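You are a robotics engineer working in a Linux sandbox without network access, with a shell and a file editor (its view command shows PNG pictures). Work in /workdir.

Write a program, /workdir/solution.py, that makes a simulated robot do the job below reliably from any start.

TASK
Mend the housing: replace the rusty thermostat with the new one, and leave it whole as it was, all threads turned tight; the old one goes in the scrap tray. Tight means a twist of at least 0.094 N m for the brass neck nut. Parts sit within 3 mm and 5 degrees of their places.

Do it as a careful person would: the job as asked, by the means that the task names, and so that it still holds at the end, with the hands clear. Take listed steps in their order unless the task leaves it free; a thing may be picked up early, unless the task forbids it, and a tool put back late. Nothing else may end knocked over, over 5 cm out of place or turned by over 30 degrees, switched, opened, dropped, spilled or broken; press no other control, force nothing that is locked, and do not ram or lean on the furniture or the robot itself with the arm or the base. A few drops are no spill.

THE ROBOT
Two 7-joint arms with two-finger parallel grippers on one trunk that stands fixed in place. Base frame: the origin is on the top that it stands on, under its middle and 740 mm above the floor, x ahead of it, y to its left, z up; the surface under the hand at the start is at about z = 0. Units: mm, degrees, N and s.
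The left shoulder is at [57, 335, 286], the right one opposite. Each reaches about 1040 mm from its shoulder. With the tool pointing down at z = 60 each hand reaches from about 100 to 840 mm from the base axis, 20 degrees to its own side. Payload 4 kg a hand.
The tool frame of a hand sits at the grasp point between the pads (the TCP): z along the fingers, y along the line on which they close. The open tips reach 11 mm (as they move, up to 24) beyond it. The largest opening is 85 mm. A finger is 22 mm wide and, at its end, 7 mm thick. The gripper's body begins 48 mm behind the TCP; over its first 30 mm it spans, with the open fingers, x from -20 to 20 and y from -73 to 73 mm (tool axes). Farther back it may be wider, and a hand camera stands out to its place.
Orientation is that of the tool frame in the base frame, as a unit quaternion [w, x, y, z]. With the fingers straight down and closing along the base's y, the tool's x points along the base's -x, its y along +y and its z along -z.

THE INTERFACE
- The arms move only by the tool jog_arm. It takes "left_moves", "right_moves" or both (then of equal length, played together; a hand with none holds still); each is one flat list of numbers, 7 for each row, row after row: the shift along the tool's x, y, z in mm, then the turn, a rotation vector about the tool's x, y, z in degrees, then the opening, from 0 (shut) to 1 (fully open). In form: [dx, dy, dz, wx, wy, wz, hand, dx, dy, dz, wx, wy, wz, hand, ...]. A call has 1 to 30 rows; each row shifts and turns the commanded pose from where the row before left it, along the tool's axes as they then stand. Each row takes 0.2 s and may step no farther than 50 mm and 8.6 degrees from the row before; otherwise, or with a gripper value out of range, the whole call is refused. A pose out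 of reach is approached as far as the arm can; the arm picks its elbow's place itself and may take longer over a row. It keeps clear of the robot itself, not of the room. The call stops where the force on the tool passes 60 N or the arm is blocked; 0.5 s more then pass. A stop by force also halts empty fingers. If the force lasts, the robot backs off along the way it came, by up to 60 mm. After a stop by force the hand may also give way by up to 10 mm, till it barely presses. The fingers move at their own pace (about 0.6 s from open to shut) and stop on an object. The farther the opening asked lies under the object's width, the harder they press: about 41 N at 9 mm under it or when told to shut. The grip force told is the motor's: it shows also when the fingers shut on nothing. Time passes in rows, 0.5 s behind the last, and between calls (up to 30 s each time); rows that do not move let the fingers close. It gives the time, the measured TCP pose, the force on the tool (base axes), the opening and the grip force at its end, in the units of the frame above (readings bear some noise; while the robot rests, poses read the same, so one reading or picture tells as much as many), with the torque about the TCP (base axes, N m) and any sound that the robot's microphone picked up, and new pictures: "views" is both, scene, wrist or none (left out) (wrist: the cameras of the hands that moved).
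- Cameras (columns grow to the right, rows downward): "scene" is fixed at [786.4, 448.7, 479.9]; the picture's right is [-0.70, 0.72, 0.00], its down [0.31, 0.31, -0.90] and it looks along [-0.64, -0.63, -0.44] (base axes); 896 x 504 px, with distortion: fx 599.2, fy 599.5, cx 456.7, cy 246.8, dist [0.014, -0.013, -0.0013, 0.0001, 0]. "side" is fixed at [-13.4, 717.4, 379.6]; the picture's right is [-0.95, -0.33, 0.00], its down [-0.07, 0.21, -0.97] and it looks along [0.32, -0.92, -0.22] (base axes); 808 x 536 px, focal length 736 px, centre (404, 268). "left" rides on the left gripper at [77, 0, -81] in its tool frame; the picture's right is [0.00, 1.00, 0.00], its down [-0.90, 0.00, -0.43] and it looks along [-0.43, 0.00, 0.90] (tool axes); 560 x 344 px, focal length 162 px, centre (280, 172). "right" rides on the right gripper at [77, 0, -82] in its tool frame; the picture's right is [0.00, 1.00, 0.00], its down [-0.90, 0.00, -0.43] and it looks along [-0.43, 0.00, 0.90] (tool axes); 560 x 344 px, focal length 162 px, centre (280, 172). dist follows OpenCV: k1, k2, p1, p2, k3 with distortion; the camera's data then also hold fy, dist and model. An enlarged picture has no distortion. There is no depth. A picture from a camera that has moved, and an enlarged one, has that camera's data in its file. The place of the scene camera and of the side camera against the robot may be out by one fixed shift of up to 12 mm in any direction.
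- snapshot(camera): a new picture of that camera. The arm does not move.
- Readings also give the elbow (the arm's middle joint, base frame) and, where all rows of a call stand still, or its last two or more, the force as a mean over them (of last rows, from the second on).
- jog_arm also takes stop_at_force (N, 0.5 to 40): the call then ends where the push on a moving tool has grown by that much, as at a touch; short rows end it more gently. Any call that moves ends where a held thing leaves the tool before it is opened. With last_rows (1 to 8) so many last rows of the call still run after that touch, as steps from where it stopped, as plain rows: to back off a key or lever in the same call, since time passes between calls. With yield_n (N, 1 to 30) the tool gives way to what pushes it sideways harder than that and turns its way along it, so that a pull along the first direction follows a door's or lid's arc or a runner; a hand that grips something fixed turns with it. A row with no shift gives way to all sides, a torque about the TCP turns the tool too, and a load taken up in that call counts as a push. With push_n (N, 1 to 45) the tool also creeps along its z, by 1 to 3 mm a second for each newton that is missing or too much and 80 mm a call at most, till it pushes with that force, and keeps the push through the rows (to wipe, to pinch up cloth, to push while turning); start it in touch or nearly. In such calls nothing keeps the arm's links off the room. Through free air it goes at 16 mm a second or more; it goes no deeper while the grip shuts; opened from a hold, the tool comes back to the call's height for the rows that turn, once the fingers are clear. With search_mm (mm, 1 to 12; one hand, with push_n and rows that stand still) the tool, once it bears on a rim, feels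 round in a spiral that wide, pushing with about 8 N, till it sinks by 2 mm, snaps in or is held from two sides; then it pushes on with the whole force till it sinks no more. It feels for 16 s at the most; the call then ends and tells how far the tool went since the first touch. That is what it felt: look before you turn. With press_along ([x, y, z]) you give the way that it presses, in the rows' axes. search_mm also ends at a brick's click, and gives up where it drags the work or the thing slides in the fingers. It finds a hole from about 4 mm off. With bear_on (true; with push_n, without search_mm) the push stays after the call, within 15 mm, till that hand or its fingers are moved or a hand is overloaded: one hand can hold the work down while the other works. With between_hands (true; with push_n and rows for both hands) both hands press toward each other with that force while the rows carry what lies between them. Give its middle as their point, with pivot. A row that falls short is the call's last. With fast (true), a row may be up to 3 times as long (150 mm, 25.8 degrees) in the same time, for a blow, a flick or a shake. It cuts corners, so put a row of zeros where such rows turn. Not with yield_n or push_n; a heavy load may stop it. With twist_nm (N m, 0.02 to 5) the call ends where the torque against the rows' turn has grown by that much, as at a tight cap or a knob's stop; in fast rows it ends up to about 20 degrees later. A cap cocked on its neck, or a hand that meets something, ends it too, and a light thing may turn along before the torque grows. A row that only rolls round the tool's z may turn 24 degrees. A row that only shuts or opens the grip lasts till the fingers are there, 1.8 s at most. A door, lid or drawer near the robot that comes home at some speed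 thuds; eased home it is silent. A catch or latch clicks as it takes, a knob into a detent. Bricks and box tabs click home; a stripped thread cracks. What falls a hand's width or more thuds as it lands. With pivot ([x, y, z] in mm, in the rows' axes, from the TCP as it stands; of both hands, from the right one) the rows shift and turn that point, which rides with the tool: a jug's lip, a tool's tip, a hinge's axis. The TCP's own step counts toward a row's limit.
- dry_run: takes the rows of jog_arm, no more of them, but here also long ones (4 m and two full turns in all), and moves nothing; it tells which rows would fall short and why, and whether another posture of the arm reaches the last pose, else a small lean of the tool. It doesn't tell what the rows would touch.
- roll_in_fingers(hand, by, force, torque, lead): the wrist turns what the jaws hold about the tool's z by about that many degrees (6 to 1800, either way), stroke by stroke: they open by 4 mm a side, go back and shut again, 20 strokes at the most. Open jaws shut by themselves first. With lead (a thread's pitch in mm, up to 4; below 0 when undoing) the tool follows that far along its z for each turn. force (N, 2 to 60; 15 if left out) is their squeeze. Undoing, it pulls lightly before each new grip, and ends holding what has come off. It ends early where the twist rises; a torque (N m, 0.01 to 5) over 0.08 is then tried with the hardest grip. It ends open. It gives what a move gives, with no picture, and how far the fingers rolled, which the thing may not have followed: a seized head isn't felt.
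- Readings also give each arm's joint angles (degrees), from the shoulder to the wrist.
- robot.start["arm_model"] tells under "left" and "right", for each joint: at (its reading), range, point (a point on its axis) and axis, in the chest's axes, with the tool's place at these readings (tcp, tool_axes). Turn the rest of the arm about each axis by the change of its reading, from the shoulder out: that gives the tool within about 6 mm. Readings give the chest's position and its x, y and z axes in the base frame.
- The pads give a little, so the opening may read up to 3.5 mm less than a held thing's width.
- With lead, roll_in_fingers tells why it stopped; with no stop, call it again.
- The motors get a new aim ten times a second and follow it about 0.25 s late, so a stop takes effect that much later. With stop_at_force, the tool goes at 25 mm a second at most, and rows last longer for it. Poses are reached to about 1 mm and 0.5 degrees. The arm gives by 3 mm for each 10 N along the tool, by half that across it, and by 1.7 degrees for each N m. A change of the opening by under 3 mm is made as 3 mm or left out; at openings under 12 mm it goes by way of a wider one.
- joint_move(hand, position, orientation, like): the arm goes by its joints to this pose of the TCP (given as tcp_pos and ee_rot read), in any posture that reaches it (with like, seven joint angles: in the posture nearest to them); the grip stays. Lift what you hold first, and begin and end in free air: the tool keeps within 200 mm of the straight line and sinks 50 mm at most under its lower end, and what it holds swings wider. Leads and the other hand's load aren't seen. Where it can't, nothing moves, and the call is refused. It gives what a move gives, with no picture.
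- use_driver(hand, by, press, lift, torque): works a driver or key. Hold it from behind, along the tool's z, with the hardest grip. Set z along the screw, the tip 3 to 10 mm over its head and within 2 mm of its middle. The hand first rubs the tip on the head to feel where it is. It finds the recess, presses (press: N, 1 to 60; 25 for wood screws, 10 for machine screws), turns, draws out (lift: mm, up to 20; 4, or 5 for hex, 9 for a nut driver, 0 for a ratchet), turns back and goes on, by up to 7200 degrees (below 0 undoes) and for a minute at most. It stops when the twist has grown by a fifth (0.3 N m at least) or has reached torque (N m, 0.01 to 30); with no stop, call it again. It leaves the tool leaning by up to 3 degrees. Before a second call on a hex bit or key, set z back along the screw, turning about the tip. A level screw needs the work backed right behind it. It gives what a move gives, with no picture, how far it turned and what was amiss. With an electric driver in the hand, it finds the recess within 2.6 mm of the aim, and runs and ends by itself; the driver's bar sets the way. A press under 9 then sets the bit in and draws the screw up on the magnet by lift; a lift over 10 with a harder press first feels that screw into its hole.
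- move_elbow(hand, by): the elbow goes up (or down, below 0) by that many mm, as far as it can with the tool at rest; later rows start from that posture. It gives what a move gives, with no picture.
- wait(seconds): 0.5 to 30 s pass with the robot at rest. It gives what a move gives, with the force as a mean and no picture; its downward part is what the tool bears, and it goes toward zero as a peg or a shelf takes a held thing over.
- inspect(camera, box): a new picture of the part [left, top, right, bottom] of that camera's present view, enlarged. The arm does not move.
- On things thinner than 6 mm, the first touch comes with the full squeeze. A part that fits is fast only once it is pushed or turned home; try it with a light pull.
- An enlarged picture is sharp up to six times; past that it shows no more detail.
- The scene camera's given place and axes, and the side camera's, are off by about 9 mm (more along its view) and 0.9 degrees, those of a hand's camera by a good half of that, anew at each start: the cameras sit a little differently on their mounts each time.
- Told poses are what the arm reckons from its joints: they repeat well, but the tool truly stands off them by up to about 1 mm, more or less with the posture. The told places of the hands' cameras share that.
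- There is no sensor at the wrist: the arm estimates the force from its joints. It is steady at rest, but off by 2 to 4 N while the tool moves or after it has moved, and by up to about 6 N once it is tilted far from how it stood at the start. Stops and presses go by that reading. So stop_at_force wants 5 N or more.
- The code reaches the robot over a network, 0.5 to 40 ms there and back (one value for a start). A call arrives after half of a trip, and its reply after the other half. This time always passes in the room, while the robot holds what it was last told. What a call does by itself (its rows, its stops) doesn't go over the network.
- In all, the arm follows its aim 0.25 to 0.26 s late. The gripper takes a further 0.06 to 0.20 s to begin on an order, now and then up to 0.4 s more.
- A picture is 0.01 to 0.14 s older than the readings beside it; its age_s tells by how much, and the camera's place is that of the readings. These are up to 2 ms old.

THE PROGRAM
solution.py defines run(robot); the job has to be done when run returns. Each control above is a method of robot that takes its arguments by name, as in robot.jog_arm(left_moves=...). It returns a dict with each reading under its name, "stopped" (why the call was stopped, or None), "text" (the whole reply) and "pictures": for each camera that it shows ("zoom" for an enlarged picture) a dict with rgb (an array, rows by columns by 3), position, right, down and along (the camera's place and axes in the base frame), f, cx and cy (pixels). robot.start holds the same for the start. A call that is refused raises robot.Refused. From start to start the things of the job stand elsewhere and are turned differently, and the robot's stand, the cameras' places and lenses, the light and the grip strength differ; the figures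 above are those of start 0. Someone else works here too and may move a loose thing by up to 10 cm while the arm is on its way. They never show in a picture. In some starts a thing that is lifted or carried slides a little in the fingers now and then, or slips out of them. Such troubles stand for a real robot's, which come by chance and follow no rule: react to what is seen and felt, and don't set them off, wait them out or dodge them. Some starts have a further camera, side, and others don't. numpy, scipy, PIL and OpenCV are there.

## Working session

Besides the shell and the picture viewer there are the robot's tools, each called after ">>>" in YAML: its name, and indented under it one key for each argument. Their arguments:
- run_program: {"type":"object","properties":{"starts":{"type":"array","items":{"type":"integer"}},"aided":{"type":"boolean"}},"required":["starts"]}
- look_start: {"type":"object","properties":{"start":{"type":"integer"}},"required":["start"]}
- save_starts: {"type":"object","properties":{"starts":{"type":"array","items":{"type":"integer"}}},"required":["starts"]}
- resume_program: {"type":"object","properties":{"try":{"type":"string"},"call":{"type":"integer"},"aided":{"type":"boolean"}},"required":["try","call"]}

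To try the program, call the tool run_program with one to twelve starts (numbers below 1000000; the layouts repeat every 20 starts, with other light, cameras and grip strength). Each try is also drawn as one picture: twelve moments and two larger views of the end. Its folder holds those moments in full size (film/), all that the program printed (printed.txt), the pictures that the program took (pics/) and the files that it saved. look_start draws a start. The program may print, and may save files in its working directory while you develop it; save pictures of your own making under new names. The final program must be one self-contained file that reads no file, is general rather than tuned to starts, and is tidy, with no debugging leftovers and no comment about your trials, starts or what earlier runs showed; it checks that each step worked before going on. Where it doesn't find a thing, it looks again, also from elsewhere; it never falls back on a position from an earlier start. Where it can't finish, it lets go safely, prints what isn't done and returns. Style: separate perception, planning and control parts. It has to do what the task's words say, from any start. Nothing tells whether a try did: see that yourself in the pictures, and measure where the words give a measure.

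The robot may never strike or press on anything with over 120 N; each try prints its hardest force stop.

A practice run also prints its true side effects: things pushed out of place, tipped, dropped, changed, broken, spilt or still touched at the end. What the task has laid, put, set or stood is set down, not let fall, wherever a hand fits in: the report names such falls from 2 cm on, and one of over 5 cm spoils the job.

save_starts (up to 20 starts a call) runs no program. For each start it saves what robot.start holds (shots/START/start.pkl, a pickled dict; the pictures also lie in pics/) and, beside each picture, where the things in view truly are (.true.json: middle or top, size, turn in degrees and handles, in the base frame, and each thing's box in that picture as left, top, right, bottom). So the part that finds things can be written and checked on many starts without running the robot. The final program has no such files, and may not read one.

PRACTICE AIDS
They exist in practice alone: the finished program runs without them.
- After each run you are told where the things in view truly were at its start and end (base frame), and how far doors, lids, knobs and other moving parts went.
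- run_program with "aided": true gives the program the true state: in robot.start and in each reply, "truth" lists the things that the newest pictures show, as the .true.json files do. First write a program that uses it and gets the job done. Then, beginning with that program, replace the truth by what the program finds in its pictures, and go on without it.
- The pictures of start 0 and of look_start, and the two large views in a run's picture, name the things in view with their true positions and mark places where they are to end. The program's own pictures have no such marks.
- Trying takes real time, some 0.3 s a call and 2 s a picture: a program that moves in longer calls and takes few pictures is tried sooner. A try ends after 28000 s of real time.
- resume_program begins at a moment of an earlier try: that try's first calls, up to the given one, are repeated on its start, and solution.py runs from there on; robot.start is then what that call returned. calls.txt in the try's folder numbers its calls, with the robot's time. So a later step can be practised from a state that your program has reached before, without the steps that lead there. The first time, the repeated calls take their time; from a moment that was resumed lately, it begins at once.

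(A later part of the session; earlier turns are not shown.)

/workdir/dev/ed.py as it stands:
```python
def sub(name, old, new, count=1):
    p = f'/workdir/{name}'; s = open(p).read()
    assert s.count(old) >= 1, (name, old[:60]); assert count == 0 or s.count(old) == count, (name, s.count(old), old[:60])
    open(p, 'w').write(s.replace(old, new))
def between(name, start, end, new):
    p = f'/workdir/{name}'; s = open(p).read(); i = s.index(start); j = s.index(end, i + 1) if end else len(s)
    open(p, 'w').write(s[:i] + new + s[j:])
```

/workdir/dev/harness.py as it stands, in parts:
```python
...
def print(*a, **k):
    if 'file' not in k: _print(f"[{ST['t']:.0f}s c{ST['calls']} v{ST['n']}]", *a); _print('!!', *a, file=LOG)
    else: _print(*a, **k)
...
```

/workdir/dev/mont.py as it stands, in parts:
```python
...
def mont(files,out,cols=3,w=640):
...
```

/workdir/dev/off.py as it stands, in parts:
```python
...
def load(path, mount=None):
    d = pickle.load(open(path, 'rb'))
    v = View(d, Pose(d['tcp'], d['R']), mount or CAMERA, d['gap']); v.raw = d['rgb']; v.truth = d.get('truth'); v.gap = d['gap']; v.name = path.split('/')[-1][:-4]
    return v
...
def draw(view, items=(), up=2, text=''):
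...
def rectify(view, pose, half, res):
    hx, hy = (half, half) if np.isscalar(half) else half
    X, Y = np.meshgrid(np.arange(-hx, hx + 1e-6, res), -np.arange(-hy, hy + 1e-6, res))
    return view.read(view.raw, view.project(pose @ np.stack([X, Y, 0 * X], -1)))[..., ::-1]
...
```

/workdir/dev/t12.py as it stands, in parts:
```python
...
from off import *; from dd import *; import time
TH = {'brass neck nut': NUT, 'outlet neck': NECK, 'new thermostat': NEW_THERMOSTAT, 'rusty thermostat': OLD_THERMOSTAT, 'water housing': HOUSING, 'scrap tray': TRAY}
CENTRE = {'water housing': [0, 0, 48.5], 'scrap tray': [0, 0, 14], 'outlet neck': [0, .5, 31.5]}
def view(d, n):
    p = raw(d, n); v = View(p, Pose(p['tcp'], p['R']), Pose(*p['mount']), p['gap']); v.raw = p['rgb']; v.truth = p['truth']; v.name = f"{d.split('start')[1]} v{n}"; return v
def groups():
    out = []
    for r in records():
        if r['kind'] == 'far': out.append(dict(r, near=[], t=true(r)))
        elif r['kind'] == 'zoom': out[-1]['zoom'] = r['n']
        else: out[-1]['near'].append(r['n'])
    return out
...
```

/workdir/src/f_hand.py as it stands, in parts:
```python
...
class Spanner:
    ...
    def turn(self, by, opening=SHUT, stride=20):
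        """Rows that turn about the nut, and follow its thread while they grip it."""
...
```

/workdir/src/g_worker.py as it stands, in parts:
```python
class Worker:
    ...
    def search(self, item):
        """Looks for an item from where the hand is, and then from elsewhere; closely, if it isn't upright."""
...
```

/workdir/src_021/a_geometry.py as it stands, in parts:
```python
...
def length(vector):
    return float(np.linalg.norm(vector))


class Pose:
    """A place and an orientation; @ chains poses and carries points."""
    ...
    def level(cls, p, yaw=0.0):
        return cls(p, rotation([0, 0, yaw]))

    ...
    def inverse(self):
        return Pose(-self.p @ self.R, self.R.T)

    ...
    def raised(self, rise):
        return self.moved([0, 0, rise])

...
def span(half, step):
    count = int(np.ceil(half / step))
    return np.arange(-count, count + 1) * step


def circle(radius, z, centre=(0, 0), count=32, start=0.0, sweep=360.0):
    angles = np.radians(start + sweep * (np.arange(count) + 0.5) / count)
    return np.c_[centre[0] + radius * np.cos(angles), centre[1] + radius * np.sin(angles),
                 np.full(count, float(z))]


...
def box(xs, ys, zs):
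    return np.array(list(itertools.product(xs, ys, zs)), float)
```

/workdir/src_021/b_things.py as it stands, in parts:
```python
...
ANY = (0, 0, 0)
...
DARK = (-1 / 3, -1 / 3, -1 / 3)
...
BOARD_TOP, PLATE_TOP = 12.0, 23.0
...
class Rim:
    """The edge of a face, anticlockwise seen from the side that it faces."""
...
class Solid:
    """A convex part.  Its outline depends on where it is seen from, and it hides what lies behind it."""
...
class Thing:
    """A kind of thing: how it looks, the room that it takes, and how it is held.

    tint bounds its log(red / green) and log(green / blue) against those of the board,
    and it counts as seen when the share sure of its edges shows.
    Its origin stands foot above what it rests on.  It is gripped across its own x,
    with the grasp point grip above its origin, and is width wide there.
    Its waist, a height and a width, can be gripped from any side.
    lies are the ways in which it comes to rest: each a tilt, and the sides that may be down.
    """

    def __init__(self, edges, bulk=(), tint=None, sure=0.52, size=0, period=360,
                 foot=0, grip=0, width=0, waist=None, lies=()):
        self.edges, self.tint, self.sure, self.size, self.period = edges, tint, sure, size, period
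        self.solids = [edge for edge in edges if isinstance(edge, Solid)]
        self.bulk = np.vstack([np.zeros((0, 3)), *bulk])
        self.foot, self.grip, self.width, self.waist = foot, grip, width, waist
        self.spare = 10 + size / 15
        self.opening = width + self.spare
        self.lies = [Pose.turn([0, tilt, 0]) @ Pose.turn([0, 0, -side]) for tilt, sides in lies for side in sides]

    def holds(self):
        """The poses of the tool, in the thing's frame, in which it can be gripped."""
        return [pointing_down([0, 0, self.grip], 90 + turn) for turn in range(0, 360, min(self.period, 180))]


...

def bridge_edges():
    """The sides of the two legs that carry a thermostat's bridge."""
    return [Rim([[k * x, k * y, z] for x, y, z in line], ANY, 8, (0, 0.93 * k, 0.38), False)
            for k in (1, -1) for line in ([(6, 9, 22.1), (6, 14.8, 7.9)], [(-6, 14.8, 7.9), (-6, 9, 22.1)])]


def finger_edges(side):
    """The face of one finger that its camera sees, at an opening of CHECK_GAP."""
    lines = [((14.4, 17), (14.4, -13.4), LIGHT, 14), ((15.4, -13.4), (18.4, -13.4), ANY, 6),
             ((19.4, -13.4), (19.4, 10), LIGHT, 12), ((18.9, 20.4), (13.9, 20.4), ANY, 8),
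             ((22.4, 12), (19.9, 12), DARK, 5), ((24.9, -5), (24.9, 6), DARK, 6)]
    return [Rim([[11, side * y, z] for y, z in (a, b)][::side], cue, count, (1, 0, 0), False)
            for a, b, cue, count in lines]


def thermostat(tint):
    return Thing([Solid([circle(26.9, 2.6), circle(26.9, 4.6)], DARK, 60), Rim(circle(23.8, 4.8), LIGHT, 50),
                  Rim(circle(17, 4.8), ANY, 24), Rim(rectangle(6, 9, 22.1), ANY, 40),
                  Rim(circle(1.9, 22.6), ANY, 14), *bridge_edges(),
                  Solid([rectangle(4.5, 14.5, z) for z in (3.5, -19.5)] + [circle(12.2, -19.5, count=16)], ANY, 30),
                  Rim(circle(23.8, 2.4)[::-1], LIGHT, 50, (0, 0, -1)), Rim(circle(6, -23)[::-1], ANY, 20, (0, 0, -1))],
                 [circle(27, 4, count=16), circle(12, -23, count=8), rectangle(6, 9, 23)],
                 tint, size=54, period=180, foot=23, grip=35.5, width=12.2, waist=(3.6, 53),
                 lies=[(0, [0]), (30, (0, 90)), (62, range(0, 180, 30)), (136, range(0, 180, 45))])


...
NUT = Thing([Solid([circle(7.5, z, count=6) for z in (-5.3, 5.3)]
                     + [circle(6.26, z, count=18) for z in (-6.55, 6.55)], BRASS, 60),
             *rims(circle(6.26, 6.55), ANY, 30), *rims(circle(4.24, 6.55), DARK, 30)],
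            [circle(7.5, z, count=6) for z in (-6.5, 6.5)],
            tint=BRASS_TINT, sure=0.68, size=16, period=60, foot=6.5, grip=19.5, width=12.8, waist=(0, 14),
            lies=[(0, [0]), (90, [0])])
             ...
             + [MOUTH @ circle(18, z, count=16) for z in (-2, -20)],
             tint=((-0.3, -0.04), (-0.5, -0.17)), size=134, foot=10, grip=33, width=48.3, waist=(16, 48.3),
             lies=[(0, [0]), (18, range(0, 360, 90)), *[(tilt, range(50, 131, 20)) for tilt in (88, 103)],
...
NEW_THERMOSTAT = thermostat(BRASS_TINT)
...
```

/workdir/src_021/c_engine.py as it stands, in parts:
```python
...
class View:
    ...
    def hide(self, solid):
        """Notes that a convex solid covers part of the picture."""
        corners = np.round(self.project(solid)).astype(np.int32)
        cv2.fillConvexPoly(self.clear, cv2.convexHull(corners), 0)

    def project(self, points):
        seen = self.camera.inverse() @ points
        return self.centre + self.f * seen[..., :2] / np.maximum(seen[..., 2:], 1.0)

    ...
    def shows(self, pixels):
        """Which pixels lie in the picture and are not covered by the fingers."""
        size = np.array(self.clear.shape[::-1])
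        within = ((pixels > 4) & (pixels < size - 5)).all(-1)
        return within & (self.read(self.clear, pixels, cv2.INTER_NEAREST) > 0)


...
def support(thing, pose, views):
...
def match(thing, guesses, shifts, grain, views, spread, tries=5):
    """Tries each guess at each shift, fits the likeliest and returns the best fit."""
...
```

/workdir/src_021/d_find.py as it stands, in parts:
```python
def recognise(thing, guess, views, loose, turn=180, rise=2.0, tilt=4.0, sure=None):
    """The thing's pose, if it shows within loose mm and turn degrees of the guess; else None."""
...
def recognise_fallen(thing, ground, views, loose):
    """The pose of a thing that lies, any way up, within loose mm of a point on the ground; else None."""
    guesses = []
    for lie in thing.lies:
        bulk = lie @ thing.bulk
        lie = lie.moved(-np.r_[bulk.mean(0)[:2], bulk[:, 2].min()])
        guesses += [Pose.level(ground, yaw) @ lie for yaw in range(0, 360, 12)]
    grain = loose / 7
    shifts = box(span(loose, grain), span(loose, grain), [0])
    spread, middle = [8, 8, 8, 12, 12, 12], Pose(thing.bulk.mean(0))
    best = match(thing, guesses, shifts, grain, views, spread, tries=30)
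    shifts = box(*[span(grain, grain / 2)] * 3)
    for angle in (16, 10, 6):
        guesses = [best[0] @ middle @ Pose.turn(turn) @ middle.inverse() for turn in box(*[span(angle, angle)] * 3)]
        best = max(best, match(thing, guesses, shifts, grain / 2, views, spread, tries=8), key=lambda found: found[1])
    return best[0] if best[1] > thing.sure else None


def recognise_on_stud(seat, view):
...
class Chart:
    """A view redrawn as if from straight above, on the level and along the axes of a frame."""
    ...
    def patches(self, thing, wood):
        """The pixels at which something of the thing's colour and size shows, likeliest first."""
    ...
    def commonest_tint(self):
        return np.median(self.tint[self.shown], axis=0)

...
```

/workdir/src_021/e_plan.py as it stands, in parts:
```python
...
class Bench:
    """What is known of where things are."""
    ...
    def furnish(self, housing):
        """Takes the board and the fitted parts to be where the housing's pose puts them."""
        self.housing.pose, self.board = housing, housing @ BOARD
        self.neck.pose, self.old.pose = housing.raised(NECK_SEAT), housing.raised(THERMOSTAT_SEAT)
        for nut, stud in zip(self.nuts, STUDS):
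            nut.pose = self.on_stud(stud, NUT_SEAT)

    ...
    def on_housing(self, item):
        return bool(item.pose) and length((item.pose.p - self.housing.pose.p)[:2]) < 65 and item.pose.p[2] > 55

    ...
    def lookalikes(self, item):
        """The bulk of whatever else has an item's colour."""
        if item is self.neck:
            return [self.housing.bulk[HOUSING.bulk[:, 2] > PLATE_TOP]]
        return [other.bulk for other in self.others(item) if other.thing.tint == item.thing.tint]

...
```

View /workdir/dev/m.png

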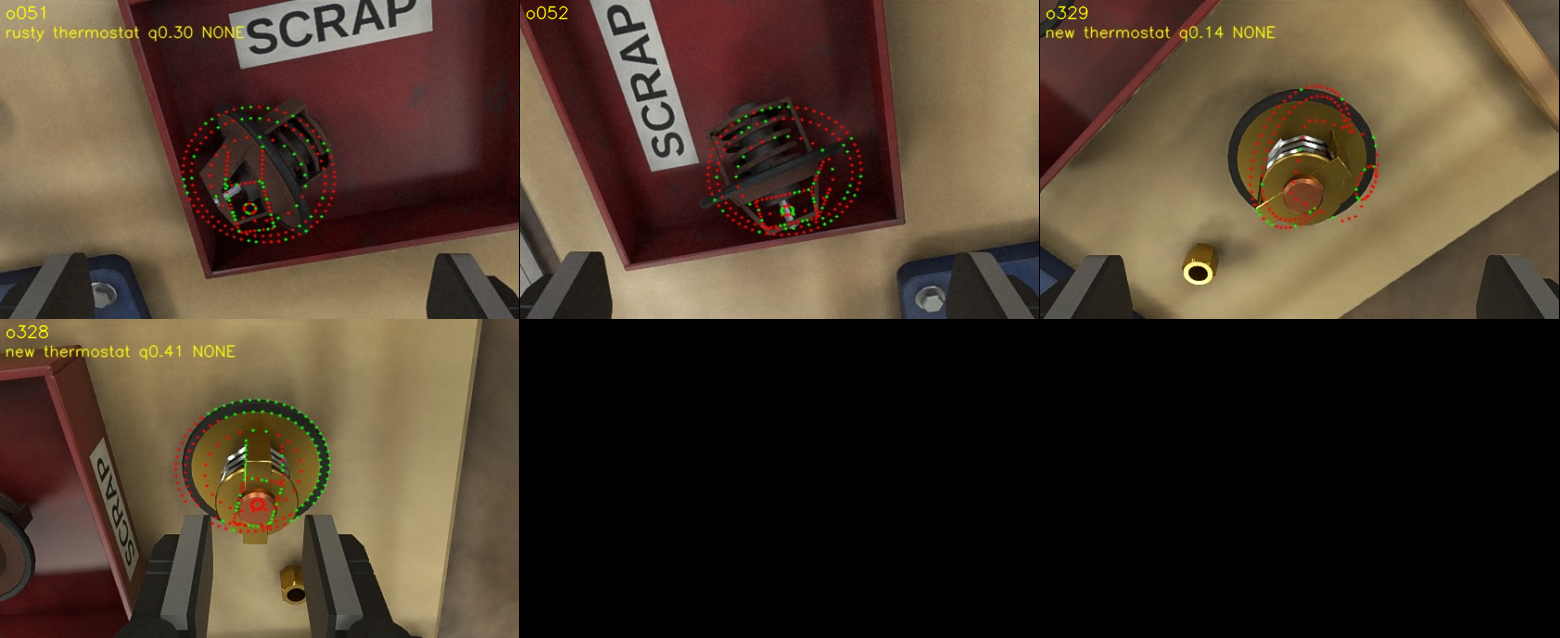

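```bash
cd /workdir && cat > dev/data.py <<'E'
# index of all harness views: python dev/data.py
import sys, glob, pickle, re, os; sys.path.insert(0,'/workdir/dev')
import numpy as np, cv2
def raw(d, n):
    p = pickle.load(open(f'{d}/v{n:03d}.pkl', 'rb')); p['rgb'] = cv2.imdecode(p['jpg'], 1); return p
if __name__ == '__main__':
    far, pairs = [], []
    for d in sorted(glob.glob('/workdir/runs/02[0-9]_*')):
        if not os.path.exists(d + '/log.txt'): continue
        H = None; last = None
        for f in sorted(glob.glob(d + '/v*.pkl')):
            p = pickle.load(open(f, 'rb')); n = int(f[-7:-4])
            for t in p['truth'] or []:
                if t['name'] == 'water housing' and 'centre' in t: H = (t['centre'], t['yaw'])
            if p['f'] < 170 and p['tcp'][2] > 250 and n > 11:
                key = (tuple(np.round(p['tcp'] / 20)), tuple(tuple(np.round(np.array(t['centre']) / 4)) for t in sorted(p['truth'], key=lambda t: str(t)) if 'centre' in t))
                if key not in (last or []): far.append((d, n, H)); last = (last or []) + [key]
        seen = set()
        for l in open(d + '/log.txt'):
            m = re.search(r'v(\d+) fallen (\w+ \w+(?: nut)?) .*?\[([^]]*)\].* d\[([^]]*)\]', l)
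            if m:
                n, name = int(m[1]), m[2]; ground = np.array(m[3].split(), float) - np.array(m[4].split(), float)
                T = [t for t in pickle.load(open(f'{d}/v{n:03d}.pkl', 'rb'))['truth'] if t['name'] == name and 'centre' in t]
                T = [t for t in T if np.hypot(*(np.array(t['centre']) - ground)[:2]) < 35]
                key = (name, tuple(np.round(ground / 12)), T and T[0]['tilt'] // 5 + 1000 or 0)
                if key not in seen: seen.add(key); pairs.append((d, n, name, ground, T[0] if T else None, H))
    pickle.dump((far, pairs), open('/workdir/dev/index.pkl', 'wb')); print(len(far), len(pairs), sum(p[4] is not None for p in pairs))
E
python dev/data.py; cat dev/dd.py | head -20; cat dev/t13.py
cat > dev/t18.py <<'E'
from t12 import *
far, pairs = pickle.load(open('/workdir/dev/index.pkl', 'rb'))
# block position
ims = []
for d, n, H in far:
    if '021' in d and n < 16:
        v = view(d, n); h = Pose.level([*H[0][:2], 0], H[1])
        ims.append(rectify(v, h @ Pose([0, 73, 40]), (330, 190), 1.0))
cv2.imwrite('/workdir/dev/m.png', np.vstack([np.hstack(ims[i:i+3]) for i in range(0, 9, 3)]))
E
cd dev && python t18.py
```

```text
156 55 18
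import re, glob, pickle, cv2, numpy as np, ast
def records(run='020'):
    out = []
    for d in sorted(glob.glob(f'/workdir/runs/{run}_start*')):
        for l in open(d + '/log.txt'):
            m = re.search(r'DATA (\w+) (\d+) ([a-z ]+) (\[.*\])', l)
            if m: out.append(dict(dir=d, start=int(d.split('start')[1]), kind=m[1], n=int(m[2]), name=m[3], c=np.array(ast.literal_eval(m[4]))))
    return out
def raw(d, n):
    p = pickle.load(open(f'{d}/v{n:03d}.pkl', 'rb')); p['rgb'] = cv2.imdecode(p['jpg'], 1); return p
def true(r):
    p = raw(r['dir'], r['n']); T = [t for t in p['truth'] if t['name'] == r['name'] and 'centre' in t]
    return min(T, key=lambda t: np.linalg.norm(np.array(t['centre']) - r['c'])) if T else None
from t12 import *
rng = np.random.default_rng(int(sys.argv[2]) if len(sys.argv) > 2 else 0); ims = []
for g in groups():
    t = g['t']; th = TH[g['name']]
    if not g['name'].endswith(sys.argv[1]) or t['tilt'] in (0, 180) or not g['near']: continue
    vs = [view(g['dir'], n) for n in g['near']]; c = np.array(t['centre'])
    loose = th.size / 6 + 4; z = {7: 0, 31: 23}.get(int(c[2]), 12) if th is NUT else 12
    if c[2] > 61: z = 37
    t0 = time.time(); pose, q = recognise_fallen(th, np.r_[c[:2] + rng.uniform(-.5, .5, 2) * loose, z], vs, loose)
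    print(vs[0].name, f"q {q:.2f} tilt {pose.tilt:.0f}/{t['tilt']} err {pose @ CENTRE.get(g['name'], [0, 0, 0]) - c} each {[round(support(th, pose, [v]), 2) for v in vs]} {time.time() - t0:.1f}s")
    ims += [draw(v, [(th, pose)], 2, f'{q:.2f}') for v in vs]
mont(ims, '/workdir/dev/m.png', 4, 450)
```

View /workdir/dev/m.png

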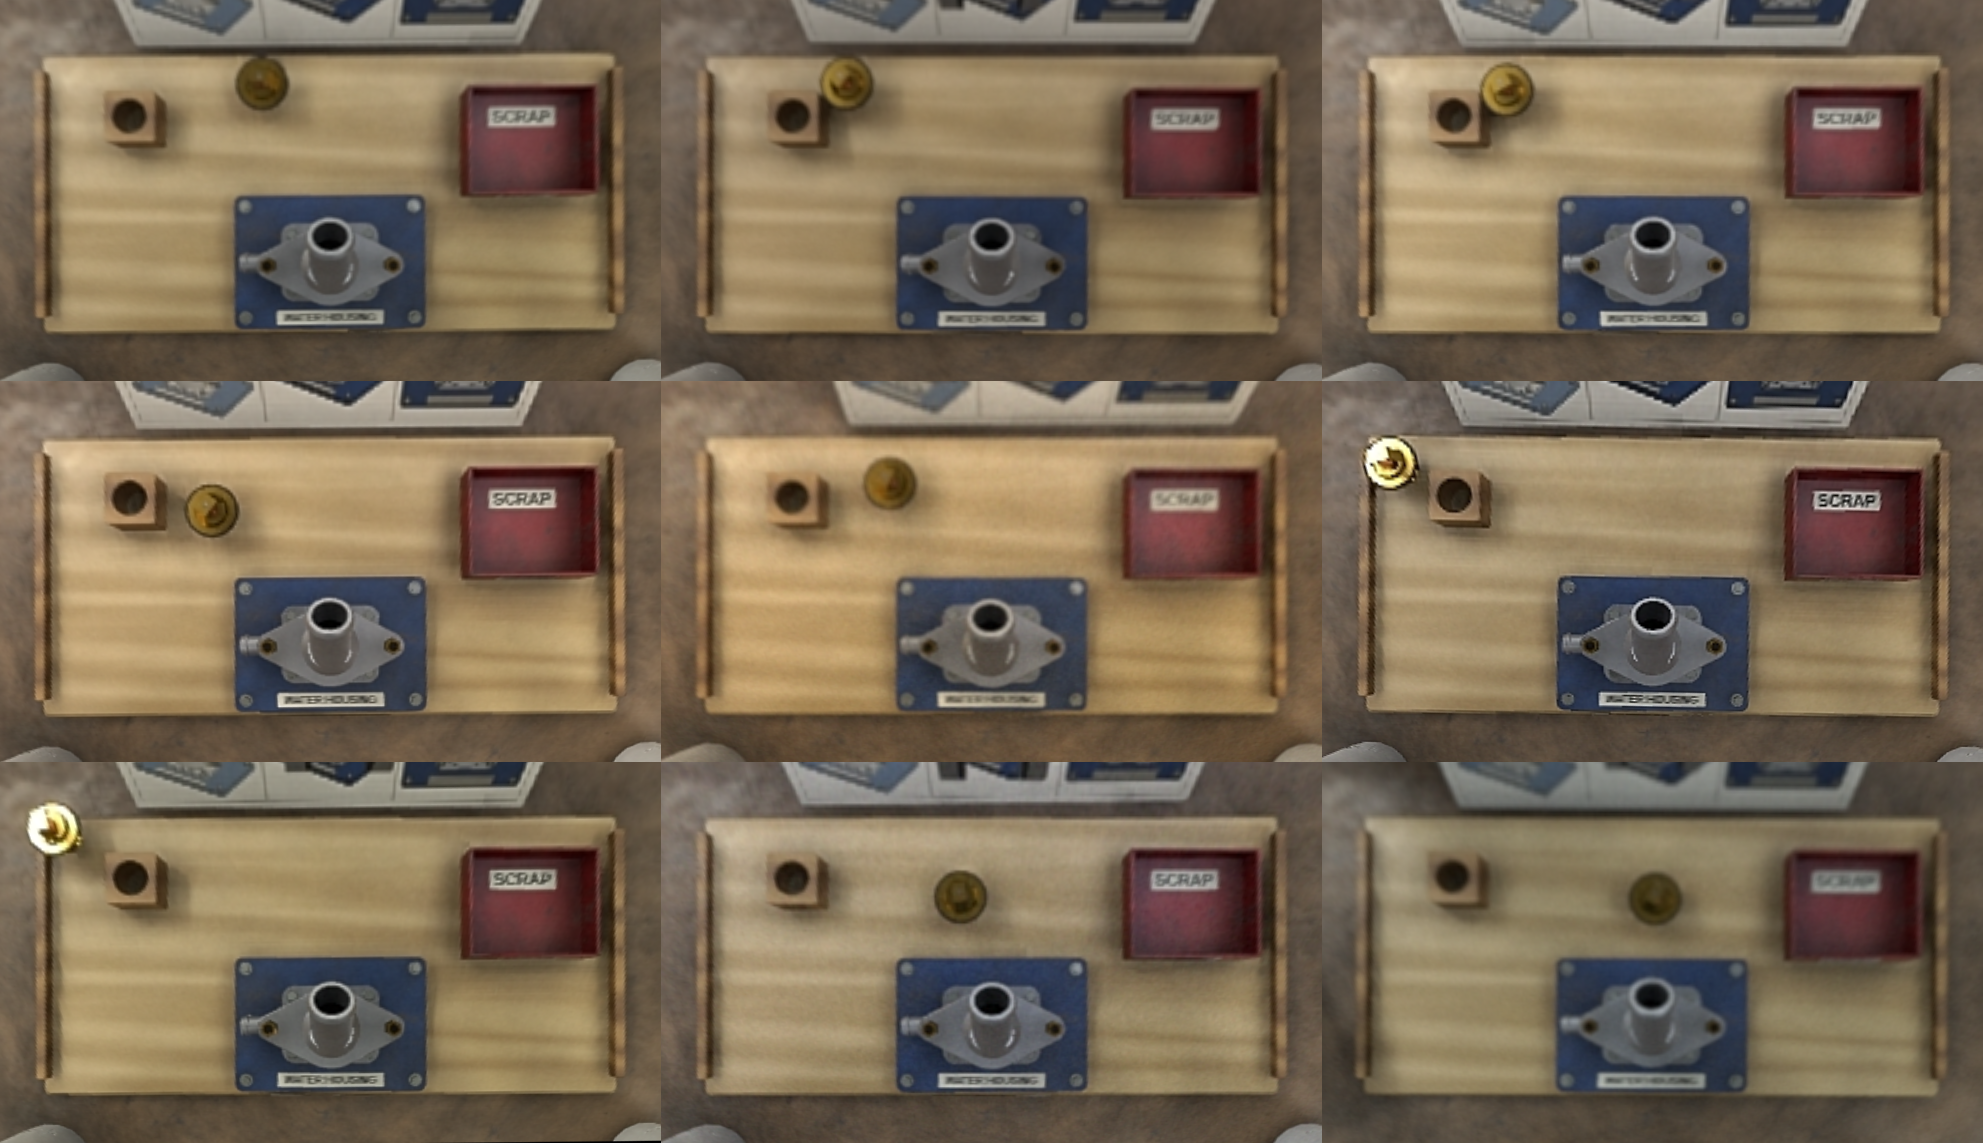

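```bash
cd /workdir/dev && cat > t19.py <<'E'
from t12 import *
import collections
far, pairs = pickle.load(open('/workdir/dev/index.pkl', 'rb'))
def bench_for(v, H):
    b = Bench(); b.furnish(Pose.level([*H[0][:2], 0], H[1])); b.neck.pose = b.old.pose = None; b.nuts[0].pose = b.nuts[1].pose = None
    nuts = iter(b.nuts); T = {}
    for t in v.truth:
        if 'centre' not in t: continue
        it = {'outlet neck': b.neck, 'new thermostat': b.new, 'rusty thermostat': b.old, 'scrap tray': b.tray}.get(t['name']) or (next(nuts) if 'nut' in t['name'] else None)
        if it: it.pose = Pose.level(t['centre'], t['yaw']) @ Pose(-np.array(CENTRE.get(t['name'], [0, 0, 0]))); T[it] = t
    return b, T
def leads(b, item, view):
    for bulk in b.lookalikes(item): view.hide(bulk)
    chart = Chart(view, b.board @ Pose([0, -65, BOARD_TOP + item.thing.foot]), 440, 225)
    return chart.patches(item.thing, b.wood)
def evaluate(show=False):
    woods = {}; res = collections.defaultdict(list); ims = []
    for d, n, H in far:
        v = view(d, n); b, T = bench_for(v, H)
        if d not in woods: woods[d] = Chart(v, b.board.raised(BOARD_TOP), 300, 150).commonest_tint()
        b.wood = woods[d]; clear = v.clear.copy()
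        for it, t in T.items():
            if it is not b.tray and b.on_housing(it): continue
            px = v.project(np.array(t['centre'], float)); v.clear = clear.copy()
            if not v.shows(px[None, None])[0, 0]: continue
            P = leads(b, it, v); sc = v.f / (v.camera.inverse() @ np.array(t['centre'], float))[2]
            hit = [i for i, p in enumerate(P) if length(p - px) / sc < it.thing.size / 4 + 8]
            rank = hit[0] if hit else 99; res[it.name.replace('first ', '').replace('second ', '')].append((rank, len(P)))
            if rank > 1 and show:
                im = cv2.resize(v.raw[..., ::-1], None, fx=2, fy=2); cv2.circle(im, tuple(np.round(px * 2).astype(int)), 16, (0, 255, 0), 1)
                for i, p in enumerate(P[:4]): cv2.putText(im, str(i), tuple(np.round(p * 2).astype(int)), 0, .6, (0, 0, 255), 2)
                x, y = np.clip(np.round(px * 2).astype(int) - [150, 110], 0, [820, 468]); im = im[y:y + 220, x:x + 300].copy()
                cv2.putText(im, f'{v.name} {it.name[:6]} {rank}', (2, 14), 0, .5, (0, 255, 255), 1); ims.append(im)
    for k, r in res.items(): print(k, sorted(collections.Counter(min(a, 4) if a < 99 else 99 for a, _ in r).items()), 'mean leads', round(np.mean([c for _, c in r]), 1))
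    if ims: mont(ims[::max(len(ims) // 30, 1)][:30], '/workdir/dev/m.png', 6, 300)
if __name__ == '__main__': evaluate(True)
E
python t19.py
```

```text
new thermostat [(0, 136), (2, 1), (99, 3)] mean leads 3.0
scrap tray [(0, 150)] mean leads 1.0
nut [(0, 112), (1, 24), (2, 6), (3, 2), (4, 23), (99, 27)] mean leads 11.4
outlet neck [(0, 35), (1, 10), (2, 2), (3, 1), (99, 2)] mean leads 4.3
rusty thermostat [(0, 48)] mean leads 2.0
```

View /workdir/dev/m.png

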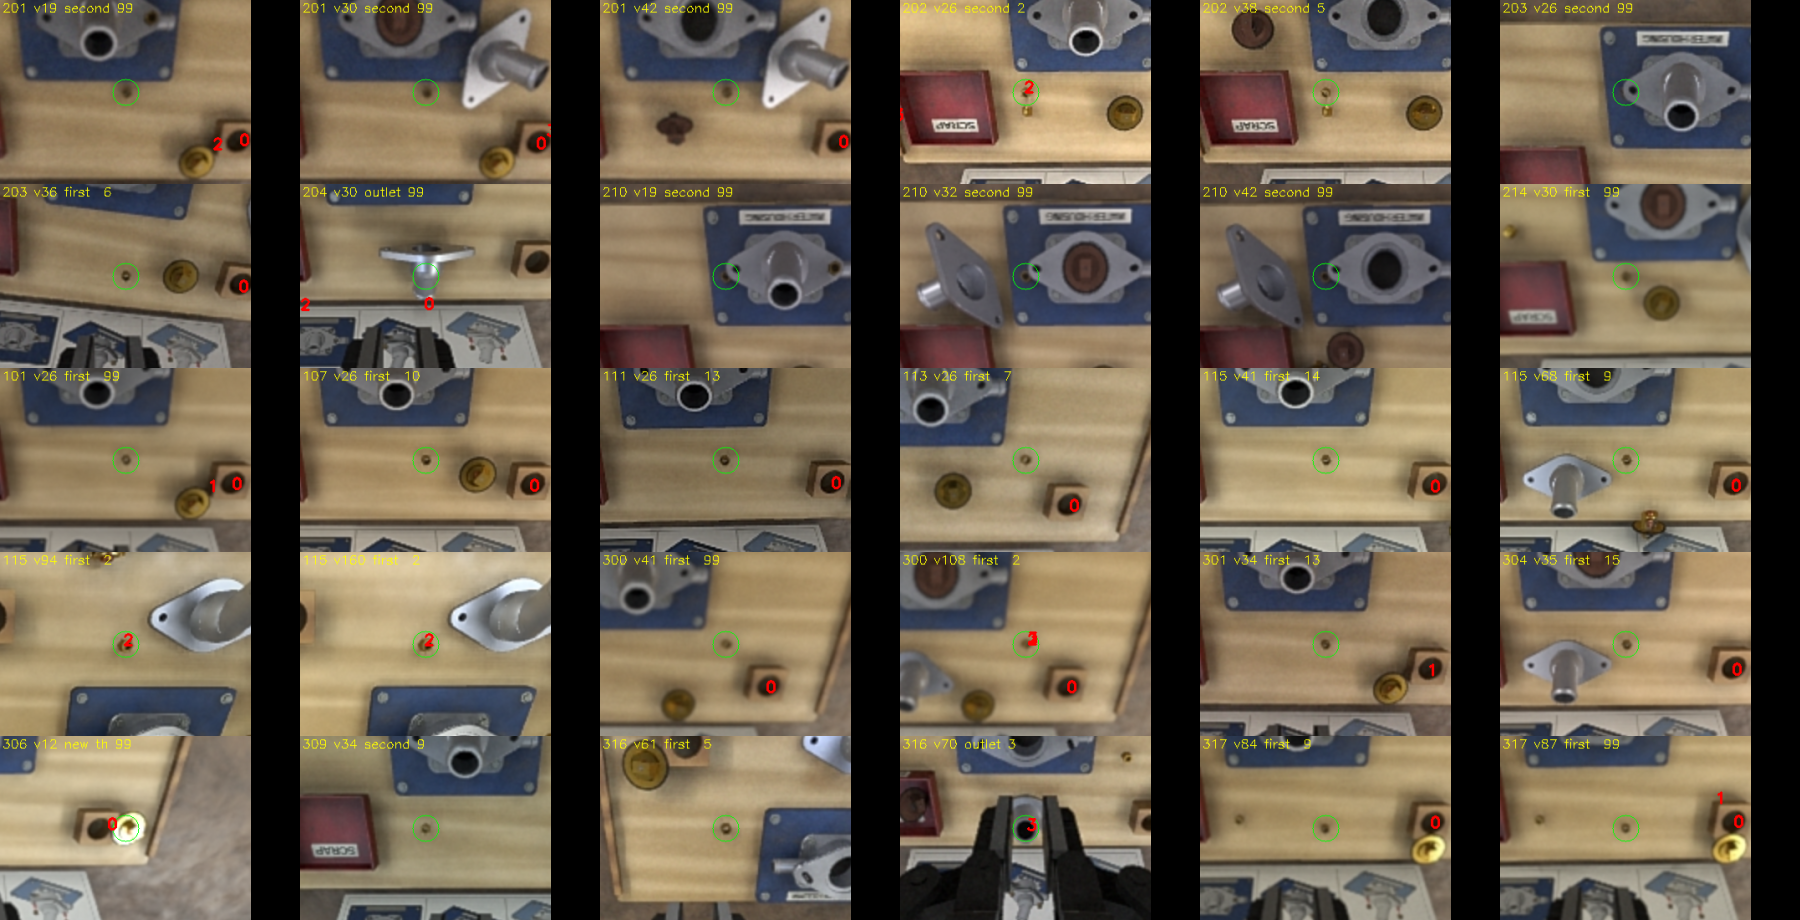

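```bash
cd /workdir/dev && cat > t20.py <<'E'
from t12 import *
far, pairs = pickle.load(open('/workdir/dev/index.pkl', 'rb'))
def cases(word, upright=False):
    rng = np.random.default_rng(0); out = []
    for g in groups():
        t = g['t']
        if not g['name'].endswith(word) or len(g['near']) < 2 or (t['tilt'] == 0 and not upright): continue
        th = TH[g['name']]; c = np.array(t['centre']); z = 12 if c[2] < 61 else 37
        if th is NUT: z = {7: 0, 31: 23}.get(int(c[2]), 12)
        out.append((g['dir'], g['near'], g['name'], np.r_[c[:2] + rng.uniform(-.4, .4, 2) * (th.size / 5 + 5), z], t))
    for d, n, name, ground, t, H in pairs:
        if name.endswith(word): out.append((d, [n, n + 1], name, ground, t))
    return out
def run_cases(word, false=False, pics=True, upright=False):
    ims = []; good = 0; C = [c for c in cases(word, upright) if (c[4] is None) == false]
    for d, ns, name, ground, t in C:
        th = TH[name]; vs = [view(d, n) for n in ns]; sure, th.sure = th.sure, -1; t0 = time.time()
        pose = recognise_fallen(th, ground, vs, .8 * (th.size / 4 + 6)); th.sure = sure; q = support(th, pose, vs)
        if false: print(f'{q:.2f}', end=' '); continue
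        err = length(pose @ CENTRE.get(name, [0, 0, 0]) - t['centre']); ok = err < 3.5 and abs(pose.tilt - t['tilt']) < 8; good += ok and q > sure
        print(f"{vs[0].name} {name[:3]} q{q:.2f} {pose.tilt:.0f}/{t['tilt']} e{err:.0f}{'' if ok else ' BAD'} {time.time() - t0:.0f}s", end=' | ')
        if not ok or q < sure + .06 or pics == 'all': ims += [draw(v, [(th, pose)], 2, f'{q:.2f}') for v in vs]
    print('\n', good, 'of', len(C))
    if ims and pics: mont(ims[:16], '/workdir/dev/m.png', 4, 450)
if __name__ == '__main__': run_cases(sys.argv[1], len(sys.argv) > 2 and sys.argv[2] == 'false', upright='up' in sys.argv)
E
cd .. && python - <<'E'
import sys; sys.path.insert(0,'dev')
from ed import *
sub('src/b_things.py', "lies=[(0, [0]), (30, (0, 90)), (62, range(0, 180, 30)), (136, range(0, 180, 45))])", "lies=[(0, [0]), (30, (0, 90)), (62, range(0, 180, 30)), (90, (0, 90)), (136, range(0, 180, 45)), (180, [0])])")
sub('src/b_things.py', "Solid([circle(26.9, 2.6), circle(26.9, 4.6)], DARK, 60)", "Solid([circle(26.9, 2.6), circle(26.9, 4.6)], ANY, 60)")
E
cd dev; python t20.py thermostat; python t20.py thermostat false
```

```text
201 v38 rus q0.61 135/136 e0 7s | 202 v40 rus q0.81 30/30 e2 7s | 204 v38 rus q0.80 6/6 e1 7s | 205 v29 new q0.76 63/62 e1 7s | 207 v42 new q0.84 62/62 e0 7s | 208 v46 new q0.74 62/62 e0 7s | 210 v44 new q0.83 30/30 e0 7s | 213 v38 rus q0.83 22/22 e1 7s | 213 v44 new q0.85 30/30 e1 7s | 214 v38 rus q0.73 63/62 e1 8s | 115 v54 new q0.62 62/62 e0 7s | 115 v74 new q0.67 90/89 e7 BAD 7s | 115 v148 new q0.66 179/180 e1 7s | 306 v16 new q0.26 77/7 e23 BAD 7s | 310 v62 new q0.66 135/136 e1 7s | 314 v57 rus q0.69 139/140 e1 7s | 316 v51 rus q0.54 63/62 e1 7s | 316 v152 rus q0.62 64/62 e1 7s | 317 v112 rus q0.46 29/30 e2 7s | 317 v132 rus q0.61 30/30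 e1 7s | 317 v144 rus q0.56 29/30 e1 6s | 317 v193 rus q0.62 29/30 e2 6s | 
 19 of 22
0.26 0.30 0.40 0.35 0.34 0.43 0.28 0.22 0.32 0.19 0.34 0.36 0.34 0.32 0.33 0.37 0.27 0.29 0.29 0.36 0.33 0.27 0.35 0.34 0.32 0.30 0.30 0.33 0.29 0.29 
 0 of 30
```

View /workdir/dev/m.png

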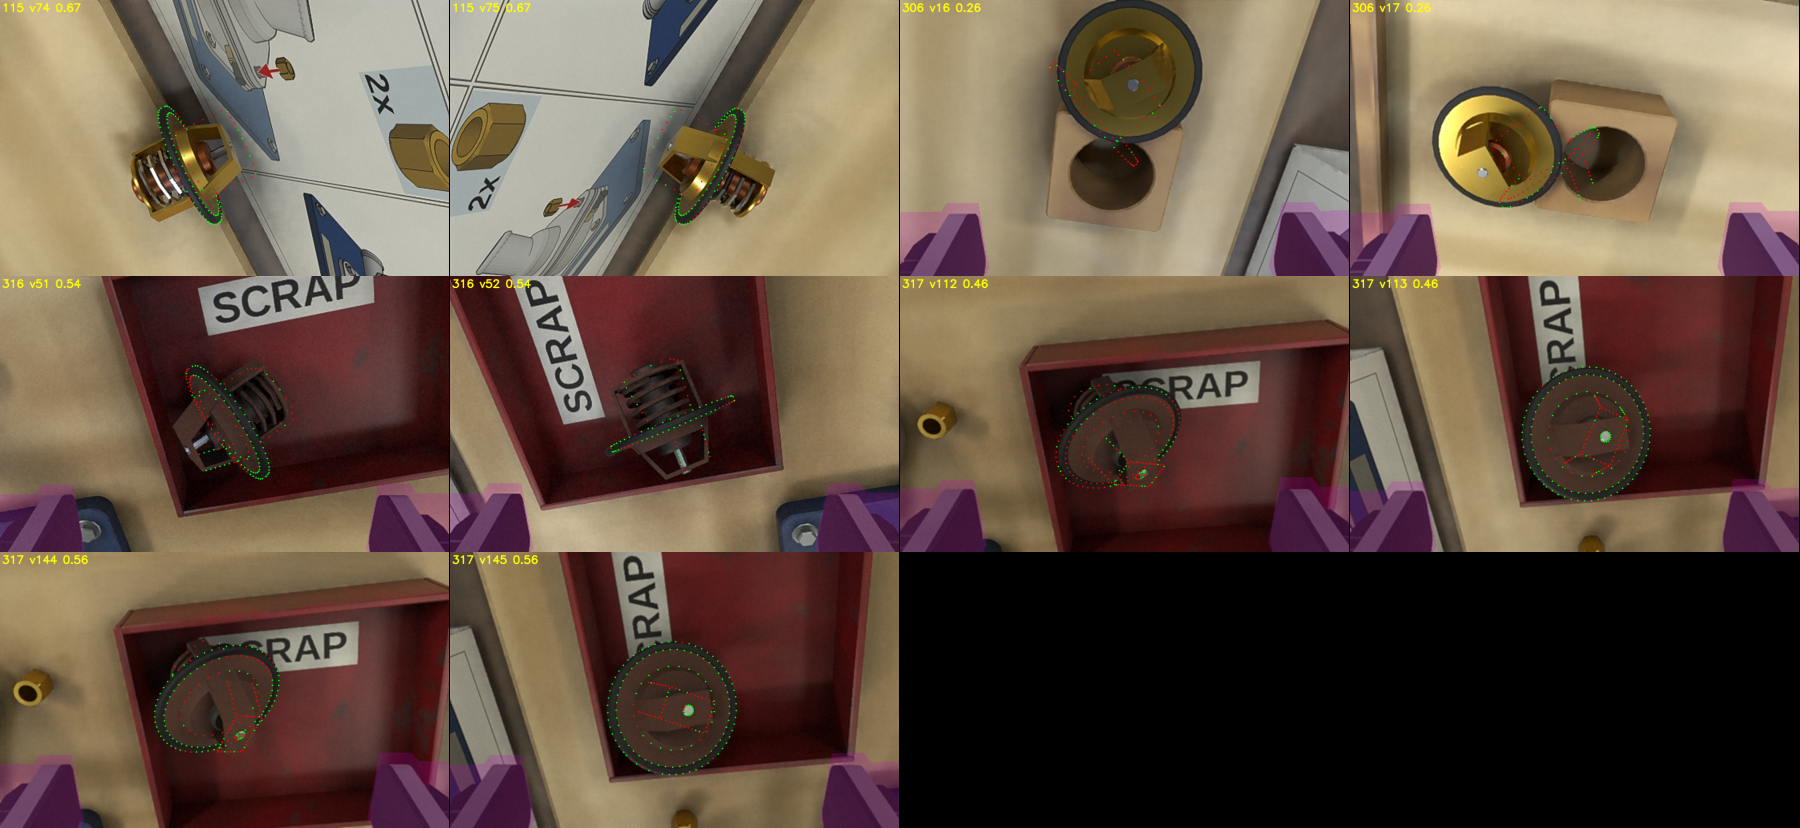

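```bash
cd /workdir && python - <<'E'
import sys; sys.path.insert(0,'dev')
from ed import *
between('src/b_things.py', "def bridge_edges", "def finger_edges", '''def bridge_edges():
    """The two legs that carry a thermostat's bridge, and the arch that they make with it."""
    legs = [Rim([[k * x, k * y, z] for x, y, z in line], ANY, 8, (0, 0.93 * k, 0.38), False)
            for k in (1, -1) for line in ([(6, 9, 22.1), (6, 14.8, 7.9)], [(-6, 14.8, 7.9), (-6, 9, 22.1)])]
    arch = [(14.8, 7.9), (9, 22.1), (-9, 22.1), (-14.8, 7.9)]
    return legs + [Rim([[6 * k, k * y, z] for y, z in arch], ANY, 30, (k, 0, -0.4), False) for k in (1, -1)]


''')
between('src/d_find.py', "    shifts = box(*[span(grain, grain / 2)] * 3)", "    return best[0] if best[1] > thing.sure", '''    shifts = box(*[span(grain, grain / 2)] * 3)
    spins = [Pose.turn([flip, 0, 0]) @ Pose.turn([0, 0, spin]) for flip in (0, 180) for spin in range(0, 180, 15)]
    nudges = [[Pose.turn(turn) for turn in box(*[span(angle, angle)] * 3)] for angle in (16, 10, 6)]
    for turns in (nudges[0], spins[:12], spins[12:], *nudges[1:]):
        guesses = [best[0] @ middle @ turn @ middle.inverse() for turn in turns]
        best = max(best, match(thing, guesses, shifts, grain / 2, views, spread, tries=8), key=lambda found: found[1])
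''')
sub('src/d_find.py', "Pose(thing.bulk.mean(0))", "Pose([0, 0, thing.waists[0][0]])")
sub('src/b_things.py', "waist=(3.6, 53)", "waists=[(3.6, 53), (-17, 27)]")
sub('src/b_things.py', "waist=(0, 14)", "waists=[(0, 14)]")
sub('src/b_things.py', "waist=(16, 48.3)", "waists=[(16, 48.3)]")
sub('src/b_things.py', "waist=None, lies=()", "waists=(), lies=()")
sub('src/b_things.py', "self.width, self.waist = foot, grip, width, waist", "self.width, self.waists = foot, grip, width, waists")
sub('src/b_things.py', "Its waist, a height and a width, can be gripped from any side.", "Its waists, each a height and a width, can be gripped from any side.")
E
cd dev; python t20.py thermostat; cat t16.py
```

```text
201 v38 rus q0.60 135/136 e0 9s | 202 v40 rus q0.81 30/30 e2 10s | 204 v38 rus q0.80 6/6 e1 10s | 205 v29 new q0.75 63/62 e1 10s | 207 v42 new q0.85 62/62 e0 10s | 208 v46 new q0.75 62/62 e0 10s | 210 v44 new q0.83 30/30 e0 10s | 213 v38 rus q0.83 22/22 e1 11s | 213 v44 new q0.85 30/30 e1 13s | 214 v38 rus q0.73 63/62 e1 11s | 115 v54 new q0.65 62/62 e0 9s | 115 v74 new q0.69 89/89 e1 9s | 115 v148 new q0.65 179/180 e1 8s | 306 v16 new q0.29 61/7 e25 BAD 8s | 310 v62 new q0.68 135/136 e1 8s | 314 v57 rus q0.69 139/140 e1 8s | 316 v51 rus q0.58 63/62 e2 7s | 316 v152 rus q0.66 64/62 e1 8s | 317 v112 rus q0.54 30/30 e1 8s | 317 v132 rus q0.72 30/30 e1 9s | 317 v144 rus q0.69 29/30 e1 9s | 317 v193 rus q0.75 30/30 e2 8s | 
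 21 of 22
from t12 import *
res = {}
for d in sorted(glob.glob('/workdir/runs/019_start*')):
    for l in open(d + '/log.txt'):
        m = re.search(r'v(\d+) (see|held|stud) ([a-z ]+) (ok|NONE) q([\d.]+) \[(.*?)\] yaw (\S+) tilt (\S+)', l)
        if not m or m[3] in ('water housing', 'scrap tray') or m[4] != 'ok': continue
        th = TH[m[3]]; v = view(d, int(m[1])); p = Pose.level([float(x) for x in m[6].split()], float(m[7]))
        pose, q = fit(th, p, [v], [1, 1, 1, 4, 4, 2], [2, 1.4, 1, .7, .5, .4])
        far = length(v.camera.p - p.p) > 250
        res.setdefault((m[3], m[2] + ('far' if far else '')), []).append((float(m[5]), q, *(pose.p - p.p), pose.tilt - float(m[8])))
for k in sorted(res):
    a = np.array(res[k]); print(k, len(a), 'old', np.percentile(a[:, 0], [0, 10, 50]), 'new', np.percentile(a[:, 1], [0, 10, 50]), 'shift', a[:, 2:].mean(0), abs(a[:, 2:]).max(0))
print('upright hypothesis on fallen things')
res = {}
for g in groups():
    t = g['t']; th = TH[g['name']]; c = np.array(t['centre'])
    if t['tilt'] in (0, 180) or t['tilt'] < 20: continue
    for n in [g['zoom']] + g['near']:
        v = view(g['dir'], n); guess = Pose([c[0], c[1], c[2] if th is not NECK else 22])
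        p = recognise(th, guess, [v], th.size / 4 + 6, sure=0)
        res.setdefault((g['name'][-4:], n == g['zoom']), []).append(f"{support(th, p, [v]):.2f}({t['tilt']}/{p.tilt:.0f})")
for k in res: print(k, *res[k])
```

```bash
cd /workdir/dev && python t16.py 2>&1 | cut -c1-420; cat > t21.py <<'E'
from t12 import *
for n in (143,144,152,165,166,174,175,328):
    v = view('/workdir/runs/022_start115', n); p = recognise(NEW_THERMOSTAT, Pose([227,-202,35]), [v], 12, rise=4, sure=.01); print(n, round(support(NEW_THERMOSTAT, p, [v]),2), p.p[2].round(), end=' | ')
E
python t21.py
```

```text
('brass neck nut', 'held') 93 old [0.73 0.82 0.87] new [0.73 0.82 0.87] shift [-0.01  0.05 -0.05  0.06] [0.21 0.2  0.26 0.59]
('brass neck nut', 'see') 49 old [0.9  0.95 0.96] new [0.91 0.94 0.96] shift [ 0.01 -0.02  0.03 -0.01] [0.09 0.08 0.18 0.21]
('brass neck nut', 'seefar') 3 old [0.9  0.9  0.92] new [0.9  0.9  0.91] shift [-0.01 -0.   -0.01  0.04] [0.01 0.04 0.02 0.2 ]
('brass neck nut', 'stud') 70 old [0.84 0.86 0.9 ] new [0.84 0.86 0.9 ] shift [ 0.01 -0.02  0.06  0.22] [0.14 0.13 0.29 0.49]
('new thermostat', 'held') 23 old [0.75 0.78 0.83] new [0.76 0.81 0.85] shift [-0.02  0.01 -0.08  0.04] [0.17 0.19 0.51 2.29]
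('new thermostat', 'see') 22 old [0.71 0.72 0.79] new [0.73 0.75 0.81] shift [-0.    0.02 -0.08  0.  ] [0.07 0.08 0.17 0.18]
('new thermostat', 'seefar') 12 old [0.77 0.79 0.82] new [0.74 0.78 0.81] shift [-0.01 -0.02 -0.05  0.02] [0.05 0.09 0.13 0.24]
('outlet neck', 'held') 45 old [0.55 0.6  0.64] new [0.42 0.67 0.74] shift [ 0.   -0.01  0.02 -0.14] [0.44 0.7  0.38 4.23]
('outlet neck', 'see') 45 old [0.69 0.7  0.73] new [0.65 0.71 0.75] shift [-0.01 -0.01  0.02  0.01] [0.15 0.16 0.22 0.14]
('rusty thermostat', 'held') 22 old [0.71 0.73 0.78] new [0.77 0.79 0.82] shift [-0.01  0.01 -0.05  0.06] [0.13 0.12 0.42 0.39]
('rusty thermostat', 'see') 22 old [0.66 0.68 0.76] new [0.69 0.71 0.84] shift [ 0.02  0.01 -0.07  0.02] [0.1  0.08 0.15 0.1 ]
upright hypothesis on fallen things
Traceback (most recent call last):
  File "/workdir/dev/t16.py", line 21, in <module>
    res.setdefault((g['name'][-4:], n == g['zoom']), []).append(f"{support(th, p, [v]):.2f}({t['tilt']}/{p.tilt:.0f})")
                                                                   ~~~~~~~^^^^^^^^^^^^
  File "/workdir/src/c_engine.py", line 135, in support
    trace = Trace(thing, pose, view)
  File "/workdir/src/c_engine.py", line 53, in __init__
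    eye = pose.inverse() @ view.camera.p
          ^^^^^^^^^^^^
AttributeError: 'NoneType' object has no attribute 'inverse'
143 0.56 27.0 | 144 0.33 33.0 | 152 0.43 34.0 | 165 0.54 28.0 | 166 0.38 33.0 | 174 0.54 30.0 | 175 0.4 33.0 | 328 0.41 34.0 | 
```

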